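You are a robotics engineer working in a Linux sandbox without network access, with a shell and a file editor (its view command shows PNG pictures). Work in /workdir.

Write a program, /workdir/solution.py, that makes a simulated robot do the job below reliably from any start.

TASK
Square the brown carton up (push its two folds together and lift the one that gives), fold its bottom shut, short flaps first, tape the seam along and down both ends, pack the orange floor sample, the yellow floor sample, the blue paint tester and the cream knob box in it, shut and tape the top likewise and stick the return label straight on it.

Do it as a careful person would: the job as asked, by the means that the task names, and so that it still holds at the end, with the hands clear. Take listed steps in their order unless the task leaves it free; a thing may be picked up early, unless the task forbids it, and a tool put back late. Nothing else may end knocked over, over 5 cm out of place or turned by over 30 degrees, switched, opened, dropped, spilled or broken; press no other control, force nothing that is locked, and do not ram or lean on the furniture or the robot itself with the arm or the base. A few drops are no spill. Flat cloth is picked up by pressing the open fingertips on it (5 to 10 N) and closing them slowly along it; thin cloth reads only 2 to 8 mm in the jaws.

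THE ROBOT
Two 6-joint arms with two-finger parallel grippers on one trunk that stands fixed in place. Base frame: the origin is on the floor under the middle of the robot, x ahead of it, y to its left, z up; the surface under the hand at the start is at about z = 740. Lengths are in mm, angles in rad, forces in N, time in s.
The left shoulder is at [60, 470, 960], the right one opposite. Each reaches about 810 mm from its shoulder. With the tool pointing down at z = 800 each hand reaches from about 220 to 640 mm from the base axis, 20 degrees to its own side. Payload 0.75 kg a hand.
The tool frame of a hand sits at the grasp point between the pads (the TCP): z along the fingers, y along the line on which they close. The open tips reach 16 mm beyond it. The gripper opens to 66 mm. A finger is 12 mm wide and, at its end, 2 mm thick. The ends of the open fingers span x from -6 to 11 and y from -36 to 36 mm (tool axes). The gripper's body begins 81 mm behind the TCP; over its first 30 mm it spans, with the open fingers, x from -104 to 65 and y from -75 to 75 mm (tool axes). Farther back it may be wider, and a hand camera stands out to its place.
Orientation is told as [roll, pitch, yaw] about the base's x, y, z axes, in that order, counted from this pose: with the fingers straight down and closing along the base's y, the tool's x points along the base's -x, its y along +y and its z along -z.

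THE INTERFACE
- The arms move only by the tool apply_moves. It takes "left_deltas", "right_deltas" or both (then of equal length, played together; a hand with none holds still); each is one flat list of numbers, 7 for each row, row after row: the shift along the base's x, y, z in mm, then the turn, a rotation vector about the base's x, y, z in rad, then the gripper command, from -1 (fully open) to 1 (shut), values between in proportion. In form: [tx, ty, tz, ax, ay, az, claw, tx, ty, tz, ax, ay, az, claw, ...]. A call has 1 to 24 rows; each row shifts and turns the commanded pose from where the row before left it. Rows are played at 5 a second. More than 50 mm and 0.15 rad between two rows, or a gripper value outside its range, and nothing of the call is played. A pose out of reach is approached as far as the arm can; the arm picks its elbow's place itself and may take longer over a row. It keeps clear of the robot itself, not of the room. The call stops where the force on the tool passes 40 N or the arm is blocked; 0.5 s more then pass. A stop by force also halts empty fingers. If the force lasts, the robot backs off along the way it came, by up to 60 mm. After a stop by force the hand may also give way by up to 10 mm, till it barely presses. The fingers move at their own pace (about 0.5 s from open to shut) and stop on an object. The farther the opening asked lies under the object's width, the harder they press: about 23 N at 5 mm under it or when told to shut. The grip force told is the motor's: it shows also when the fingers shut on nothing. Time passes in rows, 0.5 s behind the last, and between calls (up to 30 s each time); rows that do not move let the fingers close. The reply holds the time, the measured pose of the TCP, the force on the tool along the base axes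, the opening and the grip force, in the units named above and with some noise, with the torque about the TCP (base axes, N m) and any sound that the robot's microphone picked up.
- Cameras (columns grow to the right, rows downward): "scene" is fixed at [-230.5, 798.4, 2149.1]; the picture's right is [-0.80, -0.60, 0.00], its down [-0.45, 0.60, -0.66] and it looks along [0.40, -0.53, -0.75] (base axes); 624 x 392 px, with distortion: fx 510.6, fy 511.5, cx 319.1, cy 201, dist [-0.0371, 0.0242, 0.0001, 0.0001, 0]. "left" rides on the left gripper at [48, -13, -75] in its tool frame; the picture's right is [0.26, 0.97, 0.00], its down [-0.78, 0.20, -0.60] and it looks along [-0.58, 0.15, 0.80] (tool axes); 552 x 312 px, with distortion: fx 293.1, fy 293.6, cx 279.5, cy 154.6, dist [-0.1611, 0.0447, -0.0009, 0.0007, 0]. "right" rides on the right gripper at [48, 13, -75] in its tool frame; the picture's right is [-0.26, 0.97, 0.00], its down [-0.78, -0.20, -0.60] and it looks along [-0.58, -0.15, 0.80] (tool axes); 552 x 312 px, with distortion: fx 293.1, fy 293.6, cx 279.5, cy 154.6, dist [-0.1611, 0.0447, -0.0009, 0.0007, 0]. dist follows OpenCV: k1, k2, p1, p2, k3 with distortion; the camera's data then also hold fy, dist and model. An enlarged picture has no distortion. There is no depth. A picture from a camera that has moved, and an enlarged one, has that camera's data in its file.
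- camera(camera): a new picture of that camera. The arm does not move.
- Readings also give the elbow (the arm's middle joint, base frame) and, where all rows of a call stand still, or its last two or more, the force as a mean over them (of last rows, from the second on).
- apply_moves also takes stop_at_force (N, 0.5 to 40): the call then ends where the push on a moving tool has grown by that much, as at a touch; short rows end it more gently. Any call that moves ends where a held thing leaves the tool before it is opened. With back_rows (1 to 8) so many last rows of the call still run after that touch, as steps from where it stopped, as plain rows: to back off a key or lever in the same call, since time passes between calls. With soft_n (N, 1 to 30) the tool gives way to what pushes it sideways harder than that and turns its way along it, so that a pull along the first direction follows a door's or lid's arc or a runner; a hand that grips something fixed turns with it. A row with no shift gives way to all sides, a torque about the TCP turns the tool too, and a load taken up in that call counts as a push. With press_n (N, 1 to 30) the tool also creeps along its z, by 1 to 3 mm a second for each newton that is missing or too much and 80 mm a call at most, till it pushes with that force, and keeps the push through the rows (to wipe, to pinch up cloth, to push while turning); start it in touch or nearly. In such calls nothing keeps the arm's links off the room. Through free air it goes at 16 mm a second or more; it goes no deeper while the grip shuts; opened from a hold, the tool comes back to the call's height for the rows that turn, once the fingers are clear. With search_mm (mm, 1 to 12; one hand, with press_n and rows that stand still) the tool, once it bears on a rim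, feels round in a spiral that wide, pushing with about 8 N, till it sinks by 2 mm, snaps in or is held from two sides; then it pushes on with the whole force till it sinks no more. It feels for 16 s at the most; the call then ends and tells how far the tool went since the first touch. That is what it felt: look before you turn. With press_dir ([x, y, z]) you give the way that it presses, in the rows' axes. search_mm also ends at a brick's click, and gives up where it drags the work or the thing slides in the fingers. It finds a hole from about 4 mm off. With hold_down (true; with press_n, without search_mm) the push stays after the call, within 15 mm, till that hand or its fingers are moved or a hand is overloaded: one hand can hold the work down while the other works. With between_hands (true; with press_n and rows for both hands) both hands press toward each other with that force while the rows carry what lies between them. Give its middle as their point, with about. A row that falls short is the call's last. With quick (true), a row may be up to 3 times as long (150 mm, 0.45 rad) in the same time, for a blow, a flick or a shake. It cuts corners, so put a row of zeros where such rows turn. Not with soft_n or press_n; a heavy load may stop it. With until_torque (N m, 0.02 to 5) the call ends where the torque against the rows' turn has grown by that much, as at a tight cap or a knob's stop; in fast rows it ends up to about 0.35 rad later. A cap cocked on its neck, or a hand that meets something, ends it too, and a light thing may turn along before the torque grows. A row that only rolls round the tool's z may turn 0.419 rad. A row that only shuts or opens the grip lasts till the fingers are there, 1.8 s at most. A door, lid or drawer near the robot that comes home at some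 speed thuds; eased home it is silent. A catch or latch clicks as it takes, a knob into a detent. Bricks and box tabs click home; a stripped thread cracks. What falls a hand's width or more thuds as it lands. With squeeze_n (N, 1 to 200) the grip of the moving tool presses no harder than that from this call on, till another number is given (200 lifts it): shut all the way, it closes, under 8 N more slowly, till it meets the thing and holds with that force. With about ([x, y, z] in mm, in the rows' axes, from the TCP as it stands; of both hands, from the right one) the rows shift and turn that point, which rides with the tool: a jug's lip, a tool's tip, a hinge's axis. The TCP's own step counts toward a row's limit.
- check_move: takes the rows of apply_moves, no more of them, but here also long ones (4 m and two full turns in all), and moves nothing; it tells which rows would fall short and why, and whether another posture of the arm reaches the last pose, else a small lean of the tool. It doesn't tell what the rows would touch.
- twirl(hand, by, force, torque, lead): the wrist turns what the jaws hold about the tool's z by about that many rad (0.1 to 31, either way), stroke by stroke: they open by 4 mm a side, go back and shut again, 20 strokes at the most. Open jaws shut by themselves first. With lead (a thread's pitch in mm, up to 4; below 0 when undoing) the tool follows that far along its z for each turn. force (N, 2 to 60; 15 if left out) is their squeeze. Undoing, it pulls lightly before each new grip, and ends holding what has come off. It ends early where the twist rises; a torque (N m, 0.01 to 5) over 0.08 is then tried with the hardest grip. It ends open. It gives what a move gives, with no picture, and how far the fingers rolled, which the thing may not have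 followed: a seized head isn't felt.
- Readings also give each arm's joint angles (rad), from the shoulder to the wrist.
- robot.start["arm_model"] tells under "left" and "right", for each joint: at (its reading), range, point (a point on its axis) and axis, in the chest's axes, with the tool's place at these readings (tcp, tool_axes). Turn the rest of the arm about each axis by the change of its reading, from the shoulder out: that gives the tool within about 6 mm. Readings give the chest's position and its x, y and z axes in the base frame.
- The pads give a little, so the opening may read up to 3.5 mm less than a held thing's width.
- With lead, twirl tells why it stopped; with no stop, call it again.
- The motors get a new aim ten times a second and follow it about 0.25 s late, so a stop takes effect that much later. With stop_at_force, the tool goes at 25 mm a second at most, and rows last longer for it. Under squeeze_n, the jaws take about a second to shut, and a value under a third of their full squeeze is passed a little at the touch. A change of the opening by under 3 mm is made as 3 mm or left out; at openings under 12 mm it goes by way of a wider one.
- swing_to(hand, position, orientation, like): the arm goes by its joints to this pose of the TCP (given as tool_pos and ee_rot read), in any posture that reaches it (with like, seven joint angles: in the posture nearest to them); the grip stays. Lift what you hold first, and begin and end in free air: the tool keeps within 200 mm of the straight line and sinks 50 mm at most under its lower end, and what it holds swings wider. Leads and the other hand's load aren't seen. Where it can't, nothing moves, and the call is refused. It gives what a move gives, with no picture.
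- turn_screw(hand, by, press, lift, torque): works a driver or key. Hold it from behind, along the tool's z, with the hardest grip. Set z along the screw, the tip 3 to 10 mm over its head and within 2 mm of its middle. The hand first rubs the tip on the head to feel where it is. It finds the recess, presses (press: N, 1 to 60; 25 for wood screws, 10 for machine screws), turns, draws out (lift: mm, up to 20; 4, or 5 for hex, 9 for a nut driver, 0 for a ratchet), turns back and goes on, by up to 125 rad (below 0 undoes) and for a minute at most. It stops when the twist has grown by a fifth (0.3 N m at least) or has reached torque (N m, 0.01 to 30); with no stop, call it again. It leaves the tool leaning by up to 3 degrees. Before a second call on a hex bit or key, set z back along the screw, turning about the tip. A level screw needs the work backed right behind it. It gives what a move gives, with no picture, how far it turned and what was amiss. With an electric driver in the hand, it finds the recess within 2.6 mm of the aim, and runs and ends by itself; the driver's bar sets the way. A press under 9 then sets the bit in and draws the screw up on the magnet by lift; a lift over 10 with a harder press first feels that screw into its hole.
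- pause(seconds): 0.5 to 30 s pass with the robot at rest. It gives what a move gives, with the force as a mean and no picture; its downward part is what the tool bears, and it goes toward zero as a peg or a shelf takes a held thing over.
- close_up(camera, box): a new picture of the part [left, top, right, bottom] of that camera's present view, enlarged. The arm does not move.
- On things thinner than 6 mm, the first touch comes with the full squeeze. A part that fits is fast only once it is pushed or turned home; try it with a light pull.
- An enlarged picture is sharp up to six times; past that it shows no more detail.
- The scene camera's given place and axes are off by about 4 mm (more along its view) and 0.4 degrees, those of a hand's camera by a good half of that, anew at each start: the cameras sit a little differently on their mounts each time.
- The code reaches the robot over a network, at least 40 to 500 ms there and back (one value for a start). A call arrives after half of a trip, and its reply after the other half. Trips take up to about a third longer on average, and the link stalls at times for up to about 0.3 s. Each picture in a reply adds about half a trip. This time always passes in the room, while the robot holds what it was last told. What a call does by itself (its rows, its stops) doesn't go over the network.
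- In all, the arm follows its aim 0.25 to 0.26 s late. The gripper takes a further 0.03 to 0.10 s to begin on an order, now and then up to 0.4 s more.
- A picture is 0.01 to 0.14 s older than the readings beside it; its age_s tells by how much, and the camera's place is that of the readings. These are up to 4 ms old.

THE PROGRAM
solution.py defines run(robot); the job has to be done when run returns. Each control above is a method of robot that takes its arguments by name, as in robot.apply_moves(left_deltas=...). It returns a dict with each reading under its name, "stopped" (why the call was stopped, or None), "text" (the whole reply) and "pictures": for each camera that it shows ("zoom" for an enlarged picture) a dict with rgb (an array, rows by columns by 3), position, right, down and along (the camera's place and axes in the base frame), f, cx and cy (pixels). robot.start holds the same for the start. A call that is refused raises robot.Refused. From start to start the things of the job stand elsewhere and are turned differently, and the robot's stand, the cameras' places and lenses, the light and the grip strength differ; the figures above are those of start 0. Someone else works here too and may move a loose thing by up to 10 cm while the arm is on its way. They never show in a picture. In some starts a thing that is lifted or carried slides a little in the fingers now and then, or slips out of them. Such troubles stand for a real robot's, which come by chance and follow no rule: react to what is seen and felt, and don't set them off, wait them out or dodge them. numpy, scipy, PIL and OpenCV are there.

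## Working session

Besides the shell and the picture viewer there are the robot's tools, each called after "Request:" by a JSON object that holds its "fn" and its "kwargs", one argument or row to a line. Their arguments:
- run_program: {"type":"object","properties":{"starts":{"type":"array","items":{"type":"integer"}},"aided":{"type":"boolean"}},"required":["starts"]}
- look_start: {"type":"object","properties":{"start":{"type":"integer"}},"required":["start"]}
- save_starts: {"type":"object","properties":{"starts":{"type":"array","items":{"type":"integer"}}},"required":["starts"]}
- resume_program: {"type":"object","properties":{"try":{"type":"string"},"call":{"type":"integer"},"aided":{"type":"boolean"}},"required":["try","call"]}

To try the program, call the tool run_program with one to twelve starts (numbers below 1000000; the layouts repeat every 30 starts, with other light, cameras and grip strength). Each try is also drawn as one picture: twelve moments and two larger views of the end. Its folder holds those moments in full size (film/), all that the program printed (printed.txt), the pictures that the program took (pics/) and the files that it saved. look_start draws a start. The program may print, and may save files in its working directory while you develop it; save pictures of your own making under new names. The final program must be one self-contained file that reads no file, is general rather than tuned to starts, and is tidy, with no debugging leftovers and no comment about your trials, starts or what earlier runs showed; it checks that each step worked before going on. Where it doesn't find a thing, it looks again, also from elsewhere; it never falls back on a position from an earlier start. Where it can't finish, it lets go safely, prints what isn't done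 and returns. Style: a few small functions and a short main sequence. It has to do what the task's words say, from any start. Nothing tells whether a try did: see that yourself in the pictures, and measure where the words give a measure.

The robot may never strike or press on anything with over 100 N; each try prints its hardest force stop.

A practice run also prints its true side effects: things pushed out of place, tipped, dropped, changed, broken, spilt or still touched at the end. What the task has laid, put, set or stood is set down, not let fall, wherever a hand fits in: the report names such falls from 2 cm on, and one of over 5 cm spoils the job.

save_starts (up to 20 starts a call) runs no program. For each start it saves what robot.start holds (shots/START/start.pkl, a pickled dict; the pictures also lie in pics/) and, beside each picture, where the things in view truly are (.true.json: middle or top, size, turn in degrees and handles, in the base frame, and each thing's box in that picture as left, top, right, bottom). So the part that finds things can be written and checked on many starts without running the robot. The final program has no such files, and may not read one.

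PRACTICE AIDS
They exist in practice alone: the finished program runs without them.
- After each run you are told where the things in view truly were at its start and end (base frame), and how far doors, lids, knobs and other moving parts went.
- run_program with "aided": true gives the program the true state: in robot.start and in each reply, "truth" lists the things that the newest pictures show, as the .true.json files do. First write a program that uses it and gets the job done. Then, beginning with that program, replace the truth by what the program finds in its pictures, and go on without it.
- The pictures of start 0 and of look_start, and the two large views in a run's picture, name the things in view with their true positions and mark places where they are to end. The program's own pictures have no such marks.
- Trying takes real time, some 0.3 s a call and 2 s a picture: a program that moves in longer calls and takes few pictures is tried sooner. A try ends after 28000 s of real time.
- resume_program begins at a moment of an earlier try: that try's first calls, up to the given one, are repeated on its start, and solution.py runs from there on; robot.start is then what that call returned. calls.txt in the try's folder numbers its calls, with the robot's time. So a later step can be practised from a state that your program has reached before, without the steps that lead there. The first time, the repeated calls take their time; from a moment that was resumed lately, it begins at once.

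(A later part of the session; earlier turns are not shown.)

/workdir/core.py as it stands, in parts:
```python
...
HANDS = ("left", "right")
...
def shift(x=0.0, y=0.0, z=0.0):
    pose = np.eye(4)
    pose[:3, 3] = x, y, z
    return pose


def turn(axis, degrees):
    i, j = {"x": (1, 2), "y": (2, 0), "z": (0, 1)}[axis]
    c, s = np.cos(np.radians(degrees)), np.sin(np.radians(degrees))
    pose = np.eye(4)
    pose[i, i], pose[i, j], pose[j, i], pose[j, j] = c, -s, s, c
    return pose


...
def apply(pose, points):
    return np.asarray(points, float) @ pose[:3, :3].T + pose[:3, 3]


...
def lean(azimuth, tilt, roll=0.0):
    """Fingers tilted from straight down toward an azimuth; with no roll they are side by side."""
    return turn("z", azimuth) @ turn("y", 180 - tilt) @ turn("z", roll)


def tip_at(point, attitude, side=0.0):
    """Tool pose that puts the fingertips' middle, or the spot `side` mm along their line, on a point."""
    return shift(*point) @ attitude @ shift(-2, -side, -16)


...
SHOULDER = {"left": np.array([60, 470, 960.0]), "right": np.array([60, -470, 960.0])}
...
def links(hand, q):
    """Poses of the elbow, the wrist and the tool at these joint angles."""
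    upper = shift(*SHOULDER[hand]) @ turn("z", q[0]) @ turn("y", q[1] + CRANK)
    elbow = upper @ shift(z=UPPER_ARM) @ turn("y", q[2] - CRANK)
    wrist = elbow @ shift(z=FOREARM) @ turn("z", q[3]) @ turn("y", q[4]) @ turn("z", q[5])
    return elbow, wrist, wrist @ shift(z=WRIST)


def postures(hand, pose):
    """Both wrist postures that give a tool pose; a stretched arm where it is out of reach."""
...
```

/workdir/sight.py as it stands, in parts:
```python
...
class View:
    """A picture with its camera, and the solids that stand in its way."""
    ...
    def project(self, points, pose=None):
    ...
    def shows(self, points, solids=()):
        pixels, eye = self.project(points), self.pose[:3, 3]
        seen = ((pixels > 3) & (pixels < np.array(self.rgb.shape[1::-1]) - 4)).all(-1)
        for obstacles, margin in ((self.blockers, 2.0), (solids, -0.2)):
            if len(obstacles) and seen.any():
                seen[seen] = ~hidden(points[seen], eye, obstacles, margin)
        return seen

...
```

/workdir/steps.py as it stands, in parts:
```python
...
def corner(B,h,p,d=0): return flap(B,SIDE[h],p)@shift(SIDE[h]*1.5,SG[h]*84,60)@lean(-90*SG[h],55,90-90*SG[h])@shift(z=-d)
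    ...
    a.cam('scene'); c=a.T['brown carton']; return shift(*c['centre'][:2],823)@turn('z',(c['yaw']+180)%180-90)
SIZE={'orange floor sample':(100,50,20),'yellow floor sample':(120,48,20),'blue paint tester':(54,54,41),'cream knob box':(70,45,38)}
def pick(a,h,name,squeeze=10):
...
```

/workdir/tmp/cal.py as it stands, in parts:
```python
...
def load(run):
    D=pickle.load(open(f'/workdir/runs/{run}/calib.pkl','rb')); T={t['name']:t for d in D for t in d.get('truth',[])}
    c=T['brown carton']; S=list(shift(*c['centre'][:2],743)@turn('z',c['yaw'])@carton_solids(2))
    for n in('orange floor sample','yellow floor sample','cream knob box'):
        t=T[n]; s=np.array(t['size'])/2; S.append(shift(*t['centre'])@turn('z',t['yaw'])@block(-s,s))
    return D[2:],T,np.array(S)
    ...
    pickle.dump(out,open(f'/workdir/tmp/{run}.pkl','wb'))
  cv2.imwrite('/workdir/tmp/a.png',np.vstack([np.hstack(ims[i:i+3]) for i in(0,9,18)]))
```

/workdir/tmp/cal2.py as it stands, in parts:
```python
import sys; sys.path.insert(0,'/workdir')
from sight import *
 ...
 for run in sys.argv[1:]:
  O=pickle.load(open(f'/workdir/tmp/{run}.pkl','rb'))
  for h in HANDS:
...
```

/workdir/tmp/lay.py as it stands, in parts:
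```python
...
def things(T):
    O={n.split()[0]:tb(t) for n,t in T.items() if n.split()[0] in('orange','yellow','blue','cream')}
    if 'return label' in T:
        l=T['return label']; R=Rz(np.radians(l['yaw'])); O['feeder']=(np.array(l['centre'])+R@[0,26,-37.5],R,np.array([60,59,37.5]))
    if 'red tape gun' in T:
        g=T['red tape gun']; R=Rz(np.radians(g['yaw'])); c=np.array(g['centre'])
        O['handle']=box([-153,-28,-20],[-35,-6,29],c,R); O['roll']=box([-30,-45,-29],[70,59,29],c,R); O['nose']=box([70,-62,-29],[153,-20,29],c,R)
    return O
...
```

```bash
cd /workdir; cat tmp/lay.py; cat > tmp/t.py <<'E'
import sys; sys.path.insert(0,'/workdir'); sys.path.insert(0,'/workdir/tmp')
from sight import *
import json,glob
def lay(k):
    T={}
    for f in glob.glob(f'/workdir/shots/{k}/pics/*.true.json'): T.update({t['name']:t for t in json.load(open(f))['things']})
    return T
ims=[]; s=0.3
def px(p): return (int((650-p[1])*s),int((950-p[0])*s))
for k in range(30):
    T=lay(k); im=np.full((int(750*s),int(1300*s),3),255,np.uint8)
    for h in HANDS: cv2.circle(im,px(SHOULDER[h]),int(690*s),(200,200,200),1)
    cv2.line(im,px((300,700)),px((300,-700)),(220,220,220)); cv2.line(im,px((0,0)),px((950,0)),(230,230,230))
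    for n,col in(('brown carton',(80,140,190)),('orange floor sample',(0,120,255)),('yellow floor sample',(0,220,220)),('blue paint tester',(255,120,0)),('cream knob box',(150,170,170)),('red tape gun',(0,0,220)),('return label',(0,0,0)),('carton leaflet',(0,160,0)),('label feeder',(90,90,90))):
        if n in T:
            t=T[n]; F=shift(*t['centre'])@turn('z',t['yaw']); a,b=np.array(t['size'][:2])/2
            if n=='brown carton': F=F@shift(80); a,b=190,130
            cv2.polylines(im,[np.array([px(p) for p in apply(F,[[-a,-b,0],[a,-b,0],[a,b,0],[-a,b,0]])])],True,col,2)
    cv2.putText(im,str(k),(4,20),0,0.7,(0,0,0),2); ims.append(cv2.copyMakeBorder(im,1,0,1,0,0))
    if k in(0,20): print({n:(T[n]['centre'],T[n]['size'],T[n]['yaw'],T[n].get('tilt')) for n in T if 'leaflet' in n or 'feeder' in n})
cv2.imwrite('tmp/a.png',np.vstack([np.hstack(ims[i:i+5]) for i in range(0,30,5)]))
E
python3 tmp/t.py; grep -o "'carton leaflet'[^}]*" -r runs/075_start20/printed.txt; python3 -c "
import pickle
D=pickle.load(open('runs/075_start20/calib.pkl','rb')); T={t['name']:t for d in D for t in d.get('truth',[])}; print([t for n,t in T.items() if 'brown' not in n and 'floor' not in n])"
```

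```text
import sys; sys.path.insert(0,'/workdir')
from geo import *
import json,glob
def layout(k):
    T={}
    for f in glob.glob('/workdir/shots/%d/pics/*.true.json'%k):
        t=json.load(open(f))
        for x in (t if isinstance(t,list) else t['things']): T[x['name']]=x
    return T
def tb(t):
    s=np.array(t['size'])/2; return (np.array(t['centre']),Rz(np.radians(t['yaw'])),s)
def things(T):
    O={n.split()[0]:tb(t) for n,t in T.items() if n.split()[0] in('orange','yellow','blue','cream')}
    if 'return label' in T:
        l=T['return label']; R=Rz(np.radians(l['yaw'])); O['feeder']=(np.array(l['centre'])+R@[0,26,-37.5],R,np.array([60,59,37.5]))
    if 'red tape gun' in T:
        g=T['red tape gun']; R=Rz(np.radians(g['yaw'])); c=np.array(g['centre'])
        O['handle']=box([-153,-28,-20],[-35,-6,29],c,R); O['roll']=box([-30,-45,-29],[70,59,29],c,R); O['nose']=box([70,-62,-29],[153,-20,29],c,R)
    return O
if __name__=='__main__':
  im=np.full((5*330,6*400,3),255,np.uint8)
  for k in range(30):
    T=layout(k); O=things(T); c=T.get('brown carton')
    if c is None: print(k,'no carton',[n for n in T][:3]); continue
    R=Rz(np.radians(c['yaw'])); p=np.array(c['centre']); hook=p+R@[80,-130.5,0]
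    F=box([-110,-130.5,-2],[270,130.5,10],p,R); first={}
    for s in range(0,200,5):
        for n,o in O.items():
            if n not in first and gap((F[0]+[s,0,0],F[1],F[2]),o)<0: first[n]=s
    print(k,'mid',(p+R@[80,0,0])[:2].round(),c['yaw'],'hook x %.0f'%hook[0],first,'missing',{'orange','yellow','blue','cream','feeder','roll'}-set(O) or '')
{}
{}
[{'name': 'blue paint tester', 'centre': [637.0, 248.0, 760.0], 'size': [54.0, 54.0, 41.0], 'yaw': 18.0, 'tilt': 0, 'foot_top_z': [740.0, 781.0]}, {'name': 'cream knob box', 'centre': [484.0, 366.0, 759.0], 'size': [70.0, 45.0, 38.0], 'yaw': -83.0, 'tilt': 0, 'foot_top_z': [740.0, 778.0]}, {'name': 'return label', 'centre': [648.0, -200.0, 815.0], 'size': [76.0, 114.0, 0.0], 'yaw': -90.0, 'tilt': 0, 'foot_top_z': [814.0, 816.0]}, {'name': 'red tape gun', 'centre': [452.0, -318.0, 769.0], 'size': [307.0, 125.0, 58.0], 'yaw': 5.0, 'tilt': 0, 'foot_top_z': [740.0, 798.0], 'handles': [[360.0, -343.0, 769.0]]}, {'name': 'carton leaflet', 'centre': [827.0, 110.0, 873.0], 'size': [420.0, 193.0, 265.0], 'yaw': -90.0, 'tilt': 0, 'foot_top_z': [740.0, 1005.0]}, {'name': 'label feeder', 'centre': [674.0, -200.0, 777.0], 'size': [120.0, 118.0, 75.0], 'yaw': -90.0, 'tilt': 0, 'foot_top_z': [740.0, 815.0]}]
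```

View /workdir/tmp/a.png

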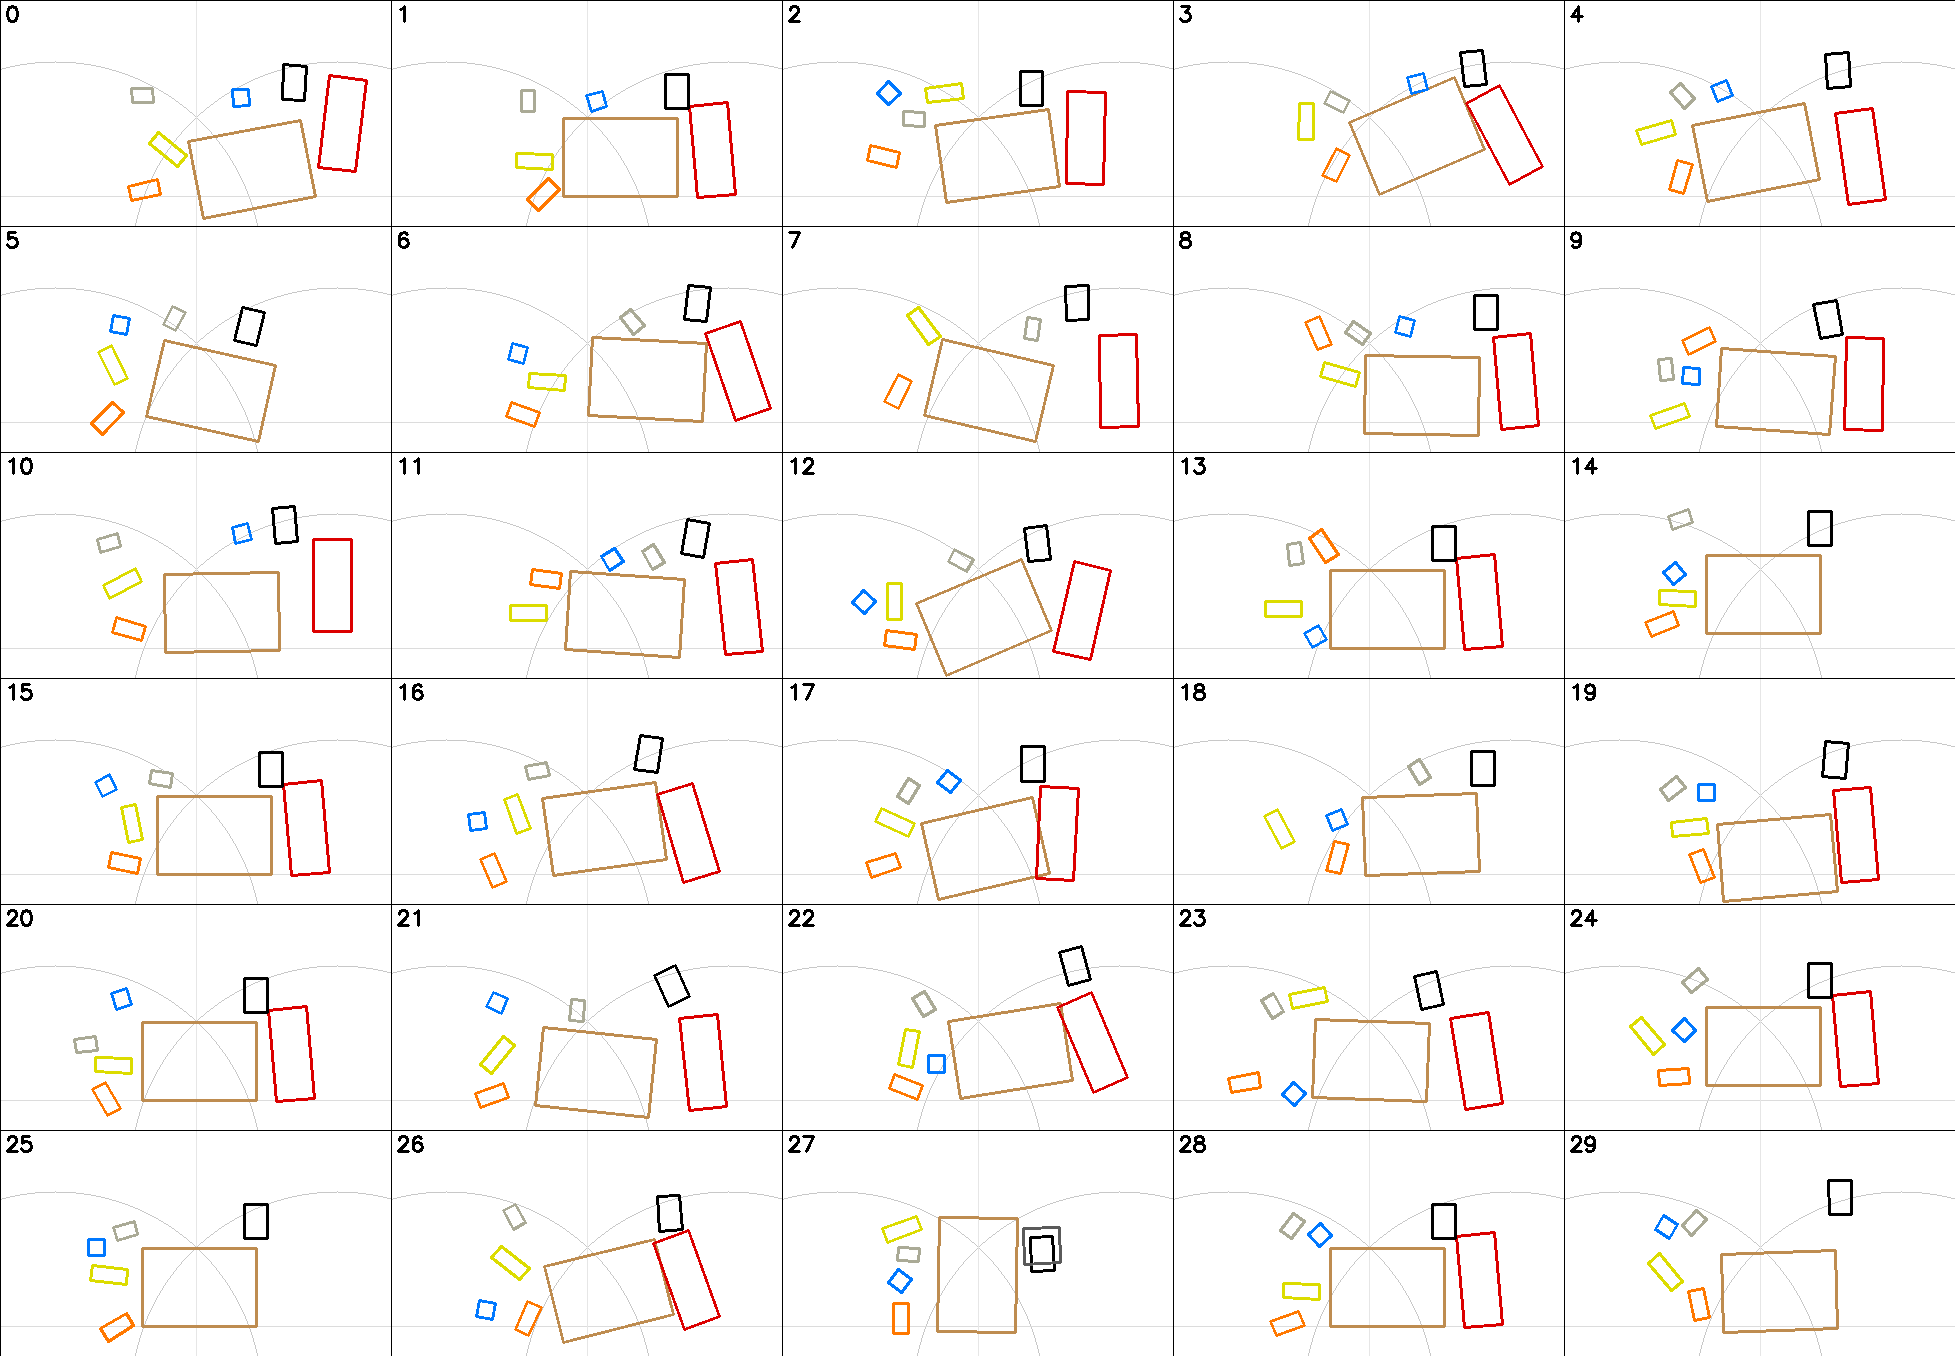

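```bash
cd /workdir; for r in 029 031 033 034; do echo "--- $r"; cat runs/${r}_start20/solution.py | grep -v "^import\|^sys\|^from" | cut -c1-330; done; grep -v "^$" runs/029_start20/printed.txt | cut -c1-190 | head -14
```

```text
--- 029
DOWN=dict(press_dir=[0,0,-1],free=False)
def run(robot):
    a=Dev(robot); a.cam('scene'); F=a.flat(); RL=lean(-8,36,90); RR=lean(80,35)
    a.opening['right']=40
    a.travel({'left':tip_at([330,200,900],RL),'right':F@tip_at([25,-80,70],RR)})
    a.settle('right',F@tip_at([25,-80,24],RR))
    a.go('right',F@tip_at([25,-80,14],RR),step=3,wait=4,press_n=4,**DOWN)
    a.go('right',shift(x=16)@a.goal['right'],step=4,wait=2,press_n=4,**DOWN)
    a.go('right',a.goal['right'],wait=6,press_n=14,hold_down=True,**DOWN); a.show('pin','right'); F=a.flat()
    H=lambda v,z: F@tip_at([v,-80,z],RL,-33)
    a.go('left',H(-146,70)); a.settle('left',H(-146,12),step=10); a.settle('left',H(-143,4),step=3,within=1)
    a.go('left',H(-118,4),step=3,free=False)
    a.go('left',H(-118,20),step=1.5,free=False); a.show('hook','left')
    E=lambda ph,r=66: H(-50.5-r*np.cos(np.radians(ph)),12+r*np.sin(np.radians(ph)))
    for lo,top in ((10,55),(55,85),(85,105)):
        a.go('left',*[E(t) for t in range(lo,top+1,5)],step=8,free=False); a.show(top,'left','right')
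    a.go('left',*[E(t,70) for t in range(105,24,-5)],step=8); a.show('rest','left'); F=a.flat()
    a.opening['left']=0
    P=lambda v,z: F@tip_at([v,-80,z],lean(-15,38,90))
    a.go('left',P(-150,40)); a.show('back','left')
    a.go('right',shift(z=25)@a.pose('right'),step=8); a.show('off','right'); F=a.flat()
    a.settle('left',P(-116,14),step=10); a.go('left',P(-116,5),step=3,wait=6,press_n=10,hold_down=True,**DOWN); a.show('pin2','left'); a.cam('left'); a.cam('scene')
--- 031
DOWN=dict(press_dir=[0,0,-1],free=False)
def run(robot):
    a=Dev(robot); a.cam('scene'); F=a.flat()
    P=lambda v,z,t=45: F@tip_at([v,-80,z],lean(-8,t,90))
    a.go('left',P(-126,78,36),step=20)
    a.go('right',shift(z=60)@a.pose('right'),step=8); a.show('off','right')
    a.grip('left',0); F=a.flat()
    a.go('left',P(-126,45),step=10)
    a.settle('left',P(-116,14),step=10); a.go('left',P(-116,5),step=3,wait=6,press_n=10,hold_down=True,**DOWN); a.show('pin2','left'); F=a.flat()
    def flap(th,ph,u,r):
        t=np.radians(th); p=np.radians(ph)
        return [-50.5-r*np.cos(p),-(u-160+160*np.cos(t)),4.5+160*np.sin(t)+r*np.sin(p)]
    att=lean(0,52,0)@turn('x',-25)@turn('z',90)
    G=lambda th,r=45: F@tip_at(flap(th,38,235,45),att)@shift(z=45-r)
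    a.opening['right']=40
    a.go('right',shift(y=-120,z=70)@a.pose('right'))
    a.travel({'right':shift(z=30)@G(2,100)}); a.settle('right',G(2,95)); a.settle('right',G(2),step=12); print(a.joints('right'))
    a.grip('right',0); a.show('pinch','right','left')
    for lo,hi in((4,24),(27,48),(51,72),(75,90),(93,111)):
        a.go('right',*[G(t) for t in range(lo,hi+1,3)],free=False); a.show(hi,'right')
    a.grip('right',40); a.show('open','right'); a.go('right',G(100,110),step=12); a.show('away','right','left'); a.cam('scene')
--- 033
def run(robot):
    a=Dev(robot); a.cam('scene'); F=a.flat()
    def flap(th,ph,u,r):
        t=np.radians(th); p=np.radians(ph)
        return [-50.5-r*np.cos(p),-(u-160+160*np.cos(t)),4.5+160*np.sin(t)+r*np.sin(p)]
    att=lean(0,52,0)@turn('x',-25)@turn('z',90)
    G=lambda th,r=45: F@tip_at(flap(th,38,235,45),att)@shift(z=45-r)
    a.go('right',shift(z=-8)@G(120),free=False); a.show(120,'right','left')
    p=a.pose('left'); a.go('left',shift(-12,0,12)@p,shift(-14,60,14)@p,shift(-14,260,30)@p,shift(-14,330,150)@p,step=25); a.show('L off','right'); F=a.flat()
    for lo,hi in((123,141),(144,162)):
        a.go('right',*[shift(z=-6)@G(t) for t in range(lo,hi+1,3)],free=False); a.show(hi,'right')
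    robot.pause(seconds=5); F=a.flat()
    a.go('right',*[G(t) for t in range(159,100,-4)],free=False); a.show(103,'right')
    a.grip('right',40); a.show('open','right'); a.go('right',G(103,110),step=12); a.show('away','right')
--- 034
def run(robot):
    a=Dev(robot); a.cam('scene'); F=a.flat()
    def flap(th,ph,u,r):
        t=np.radians(th); p=np.radians(ph)
        return [-50.5-r*np.cos(p),-(u-160+160*np.cos(t)),4.5+160*np.sin(t)+r*np.sin(p)]
    att=lean(0,52,0)@turn('x',-25)@turn('z',90)
    G=lambda th,r=45: F@tip_at(flap(th,38,235,45),att)@shift(z=45-r)
    robot.pause(seconds=8)
    for lo,hi in((132,120),(117,105)):
        a.go('right',*[G(t) for t in range(lo,hi-1,-3)],free=False); a.show(hi,'right')
    a.grip('right',50); a.show('open','right'); a.go('right',G(103,125),step=12); a.show('away','right')
    a.go('right',shift(y=-200,z=40)@a.goal['right'])
    g=np.array([452,-318,769.])+turn('z',5)[:3,:3]@[110,-35,0]
    for att,d in((lean(0,10),170),(lean(90,25),200),(lean(-30,30),200)):
        p,R=lib.aim('right',g,d,att[:3,:3],0.25); a.opening['right']=66; a.travel({'right':pose_of(p,R)}); a.zoom('right',g,150)
pin t14 | r tip [465.6  -1.2 756.8] err [-3.4  8.5  2.6] F [-8. -7. 14.] w 40 | [439.0, 78.0, 742.0] -90.0 0 lw:2
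hook t25 | l tip [337.4  -6.4 768.3] err [ -9.8  -0.8 -10.9] F [-1. -5. -5.] w 66 | [444.0, 79.0, 742.0] -90.0 0 bbf:-2 lw:2
55 t28 | l tip [355.7 -11.7 808.7] err [-21.   -6.  -16.5] F [-7.  1. -7.] w 66 | r tip [476.7  -4.3 757.3] err [7.4 5.3 3. ] F [-2. -3. 14.] w 40 | [448.0, 76.0, 742.0] -89.0 0 bbf:-31 lw:2
85 t30 | l tip [388.6 -17.  831.2] err [-20.3 -11.   -5.8] F [-10.   9.   0.] w 66 | r tip [480.2  -6.5 756.8] err [10.8  3.1  2.5] F [-1. -2. 15.] w 40 | [450.0, 74.0, 742.0] -88.0 0 bbf:-5
105 t31 | l tip [412.8 -19.7 831.1] err [-18.9 -13.7  -3.9] F [-8.  8.  3.] w 66 | r tip [480.4  -6.5 756.8] err [11.   3.1  2.5] F [-1. -3. 15.] w 40 | [451.0, 74.0, 742.0] -87.0 0 bbf:-78 
rest t35 | l tip [350.8  -6.9 800.5] err [-0.6 -1.2 -0.4] F [ 1. -2.  2.] w 66 | [451.0, 74.0, 742.0] -88.0 0 bbf:-38 lw:2
!! t37 None ["left hand out of reach, approached as far as the arm can: row 2 (row 2: the arm would meet the robot's body; short by 5.0 mm and 0.0 rad)"]
back t37 | l tip [334.7  -0.9 786.3] err [0. 0. 0.] F [ 9. -9.  0.] w 7 | [450.0, 76.0, 742.0] -89.0 0 bbf:-30 lw:2
off t38 | r tip [476.1  -4.4 758.7] err [ -2.1   0.2 -23. ] F [ 6.  5. -4.] w 40 | [443.0, 71.0, 746.0] -90.0 2 bbf:-29 lw:2
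!! t39 None ["left hand out of reach, approached as far as the arm can: row 1 (row 1: the arm would meet the robot's body; short by 16.0 mm and 0.052 rad)"]
pin2 t44 | l tip [319.2 -17.5 760.8] err [-7.8 -8.1 15.8] F [-4. -3. 11.] w 12 | [447.0, 57.0, 746.0] -90.0 2 bbf:-10 lw:2
```

```bash
cd /workdir; for r in 031 033 034; do echo "--- $r"; grep -v "^$" runs/${r}_start20/printed.txt | sed 's/| l tip[^|]*|/|/' | cut -c1-170; done; cat > tmp/t.py <<'E'
import sys; sys.path.insert(0,'/workdir')
from steps import *
off={'left':np.array([0.63,-0.09,0.03,-1.1,0.85,0.47]),'right':np.array([-0.04,-0.08,-0.02,-0.26,0.4,-1.36])}
def e(tag,h,T,Fr=np.eye(4)):
    q=postures(h,T)[0]; U=links(h,q+off[h])[2]; print(tag,h[0],Fr[:3,:3].T@(apply(U,[2,0,16])-apply(T,[2,0,16])),q.round())
F=shift(444,79,740); e('hook','left',F@tip_at([-130,-80,4],lean(-8,36,90),-33)); e('pin','left',F@tip_at([-116,-80,5],lean(-8,45,90)))
B=shift(404,-84,840.5)@turn('z',42)
for h in HANDS: e('corner',h,corner(B,h,60),B)
e('hold','left',B@tip_at([0,45,6],lean(-90,45)),B); e('stow','left',tip_at([383,48,750],lean(-90,12)))
e('short','left',tip_at([395,20,918],lean(-90,28,-90))); e('short','right',tip_at([395,-120,918],lean(90,28,90)))
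E
python3 tmp/t.py
```

```text
--- 031
off t38 | r tip [476.9  -7.9 789.4] err [ -3.6  -1.  -27.3] F [ 1.  2. -5.] w 40 | [449.0, 72.0, 742.0] -88.0 0 bbf:-38 lw:2
pin2 t47 | [451.0, 68.0, 742.0] -88.0 0 bbf:-38 lw:2
[  51.3   29.5  138.8 -157.7   45.4  -77.3]
pinch t62 | r tip [ 373.  -168.6  778.8] err [-0.3  1.1  0.9] F [ 0.  2. -0.] w 2 | [451.0, 68.0, 742.0] -87.0 0 bbf:-38 lw:3
24 t64 | r tip [ 370.7 -160.   826.1] err [-2.  -1.7 -5.8] F [-1. -0. -8.] w 2 | [451.0, 66.0, 742.0] -88.0 0 bbf:-38 lw:20
48 t66 | r tip [ 371.3 -118.8  886.3] err [-0.1 -1.8 -4.7] F [-3. -3. -3.] w 2 | [452.0, 68.0, 742.0] -87.0 0 bbf:-38 lw:46
72 t68 | r tip [369.  -57.9 923. ] err [-0.4  1.4 -1.4] F [-4. -6.  3.] w 2 | [452.0, 69.0, 742.0] -87.0 0 bbf:-37 lw:71
90 t70 | r tip [366.   -7.2 931.3] err [-1.7  2.7 -0.9] F [-2. -7.  3.] w 2 | [452.0, 69.0, 742.0] -87.0 0 bbf:-37 lw:90
111 t72 | r tip [362.8  50.8 920.5] err [-2.9  3.3 -1.1] F [-4. -8.  4.] w 2 | [452.0, 69.0, 742.0] -87.0 0 bbf:-36 lw:111 rbf:-14
open t75 | r tip [362.9  50.2 920.4] err [-2.8  2.8 -1.2] F [-1. -3. -0.] w 41 | [452.0, 69.0, 742.0] -87.0 0 bbf:-36 lw:52
away t77 | r tip [324.1 -10.9 959.9] err [ 2.9  0.4 -6. ] F [ 2.  6. -2.] w 40 | [452.0, 69.0, 742.0] -87.0 0 bbf:-38 lw:46
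--- 033
120 t73 | r tip [360.5  76.8 906.3] err [-5.3  7.   3.2] F [-4. -5.  7.] w 2 | [452.0, 69.0, 742.0] -87.0 0 bbf:-35 lw:121 rbf:-17 rw:121
L off t78 | r tip [363.8  79.6 909.2] err [-2.1  9.7  6. ] F [-0.  2.  6.] w 3 | [456.0, 74.0, 742.0] -89.0 0 bbf:-34 lbf:-3 lw:119 rbf:-4 rw:119
141 t80 | r tip [373.1 125.1 880. ] err [ 3.7  3.  12.7] F [-4. -8. 12.] w 3 | [466.0, 81.0, 742.0] -90.0 0 bbf:-32 lbf:-3 lw:135 rbf:-4 rw:135
162 t82 | r tip [386.3 157.7 872.7] err [17.1  7.5 55.7] F [ -8. -18.  29.] w 4 | [482.0, 114.0, 742.0] -89.0 0 bbf:-23 lbf:-3 lw:135 rbf:-4 rw:135
!! t88 None ['right hand out of reach, approached as far as the arm can: row 2 (row 2: joint 6 at its end (1 is at the shoulder); short by 8.0 mm and 0.0 rad)']
103 t88 | r tip [400.6 188.5 873.9] err [0. 0. 0.] F [ -8. -17.  24.] w 5 | [496.0, 145.0, 742.0] -90.0 0 bbf:-24 lbf:-3 lw:135 rbf:-4 rw:135
open t90 | r tip [392.9 185.8 837.4] err [ -7.4  -2.5 -35.7] F [-1. -1.  8.] w 41 | [502.0, 146.0, 742.0] -88.0 1 bbf:6 lbf:-3 lw:135 rbf:-4 rw:135
away t93 | r tip [345.1  34.3 902.2] err [ -5.3 -10.1 -60.9] F [ 2.  7. -3.] w 40 | [486.0, 104.0, 742.0] -83.0 0 bbf:-7 fbf:1 lbf:-3 lw:95 rbf:-4 rw:95
--- 034
120 t90 | r tip [378.3  89.4 901.7] err [-1.7  3.4 -9.1] F [ 2.  8. -1.] w 2 | [468.0, 64.0, 742.0] -90.0 0 bbf:-36 lbf:-3 lw:125 rbf:-4 rw:125
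105 t91 | r tip [378.1  51.3 920.8] err [-1.9  3.8 -6. ] F [1. 7. 0.] w 2 | [469.0, 64.0, 742.0] -90.0 0 bbf:-36 lbf:-3 lw:110 rbf:-4 rw:110
open t94 | r tip [378.2  51.3 921.5] err [-1.8  3.8 -5.4] F [-1. -0. -0.] w 50 | [469.0, 64.0, 742.0] -90.0 0 bbf:-36 lbf:-3 lw:92 rbf:-4 rw:92
away t96 | r tip [324.2   9.8 965.5] err [ 1.4  1.7 -7.1] F [ 2.  7. -1.] w 50 | [469.0, 64.0, 742.0] -90.0 0 bbf:-36 lbf:-3 lw:92 rbf:-4 rw:92
!! t118 None ["right hand out of reach, approached as far as the arm can: row 15 (row 15: the arm can't take that pose from this posture; short by 7.0 mm and 0.087 rad)"]
hook l [ 3.7  6.8 -0.7] [-71.  45.  85.  49.  44.  -8.]
pin l [ 4.9  7.1 -0.1] [-76.  48.  89.  67.  45. -28.]
corner l [ 6.9 -3.3  4.6] [ -54.   34.  109. -143.   42.   93.]
corner r [-1.3  0.5  1. ] [ 19.  45.  85.  82.  73. -13.]
hold l [ 8.5  0.7 -1.1] [-62.  34.  92.  45.  14. -55.]
stow l [0.3 3.4 0.7] [-50.  44.  81. -11.  46.  47.]
short l [0.3 2.9 1.2] [-46.  29.  78. -23.  55. -36.]
short r [-0.7 -1.3  0.2] [36. 17. 97. 29. 52. 22.]
```

```bash
cd /workdir; cat > tmp/t.py <<'E'
import sys; sys.path.insert(0,'/workdir')
from sight import *
import json,glob,pickle
import matplotlib
E
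cat > tmp/t.py <<'E'
import sys; sys.path.insert(0,'/workdir')
from sight import *
import json,glob,pickle
rows=[]
for k in range(0,30,2):
    s=pickle.load(open(f'shots/{k}/start.pkl','rb')); T={}
    for f in glob.glob(f'shots/{k}/pics/*.true.json'): T.update({t['name']:t for t in json.load(open(f))['things']})
    row=[]
    for n in('orange floor sample','yellow floor sample','blue paint tester','cream knob box','red tape gun','return label'):
        for c in('scene','hand'):
            im=np.zeros((100,150,3),np.uint8)
            if n in T:
                t=T[n]; g=np.stack(np.meshgrid(np.arange(-75,75),np.arange(50,-50,-1),[0]),-1)[:,:,0]*(2.2 if 'gun' in n else 1.0); P=apply(shift(*t['centre'][:2],t['foot_top_z'][1])@turn('z',t['yaw']),g)
                V=[View(s['pictures'][h]) for h in (['scene'] if c=='scene' else HANDS)]; v=max(V,key=lambda v:v.shows(P.reshape(-1,3)).mean()); u=v.project(P).astype(np.float32); im=cv2.remap(v.rgb,u[...,0],u[...,1],cv2.INTER_LINEAR)
            row.append(im)
    rows.append(np.hstack(row))
cv2.imwrite('tmp/a.png',np.vstack(rows)[:,:,::-1])
E
python3 tmp/t.py
```

```text
(no output)
```

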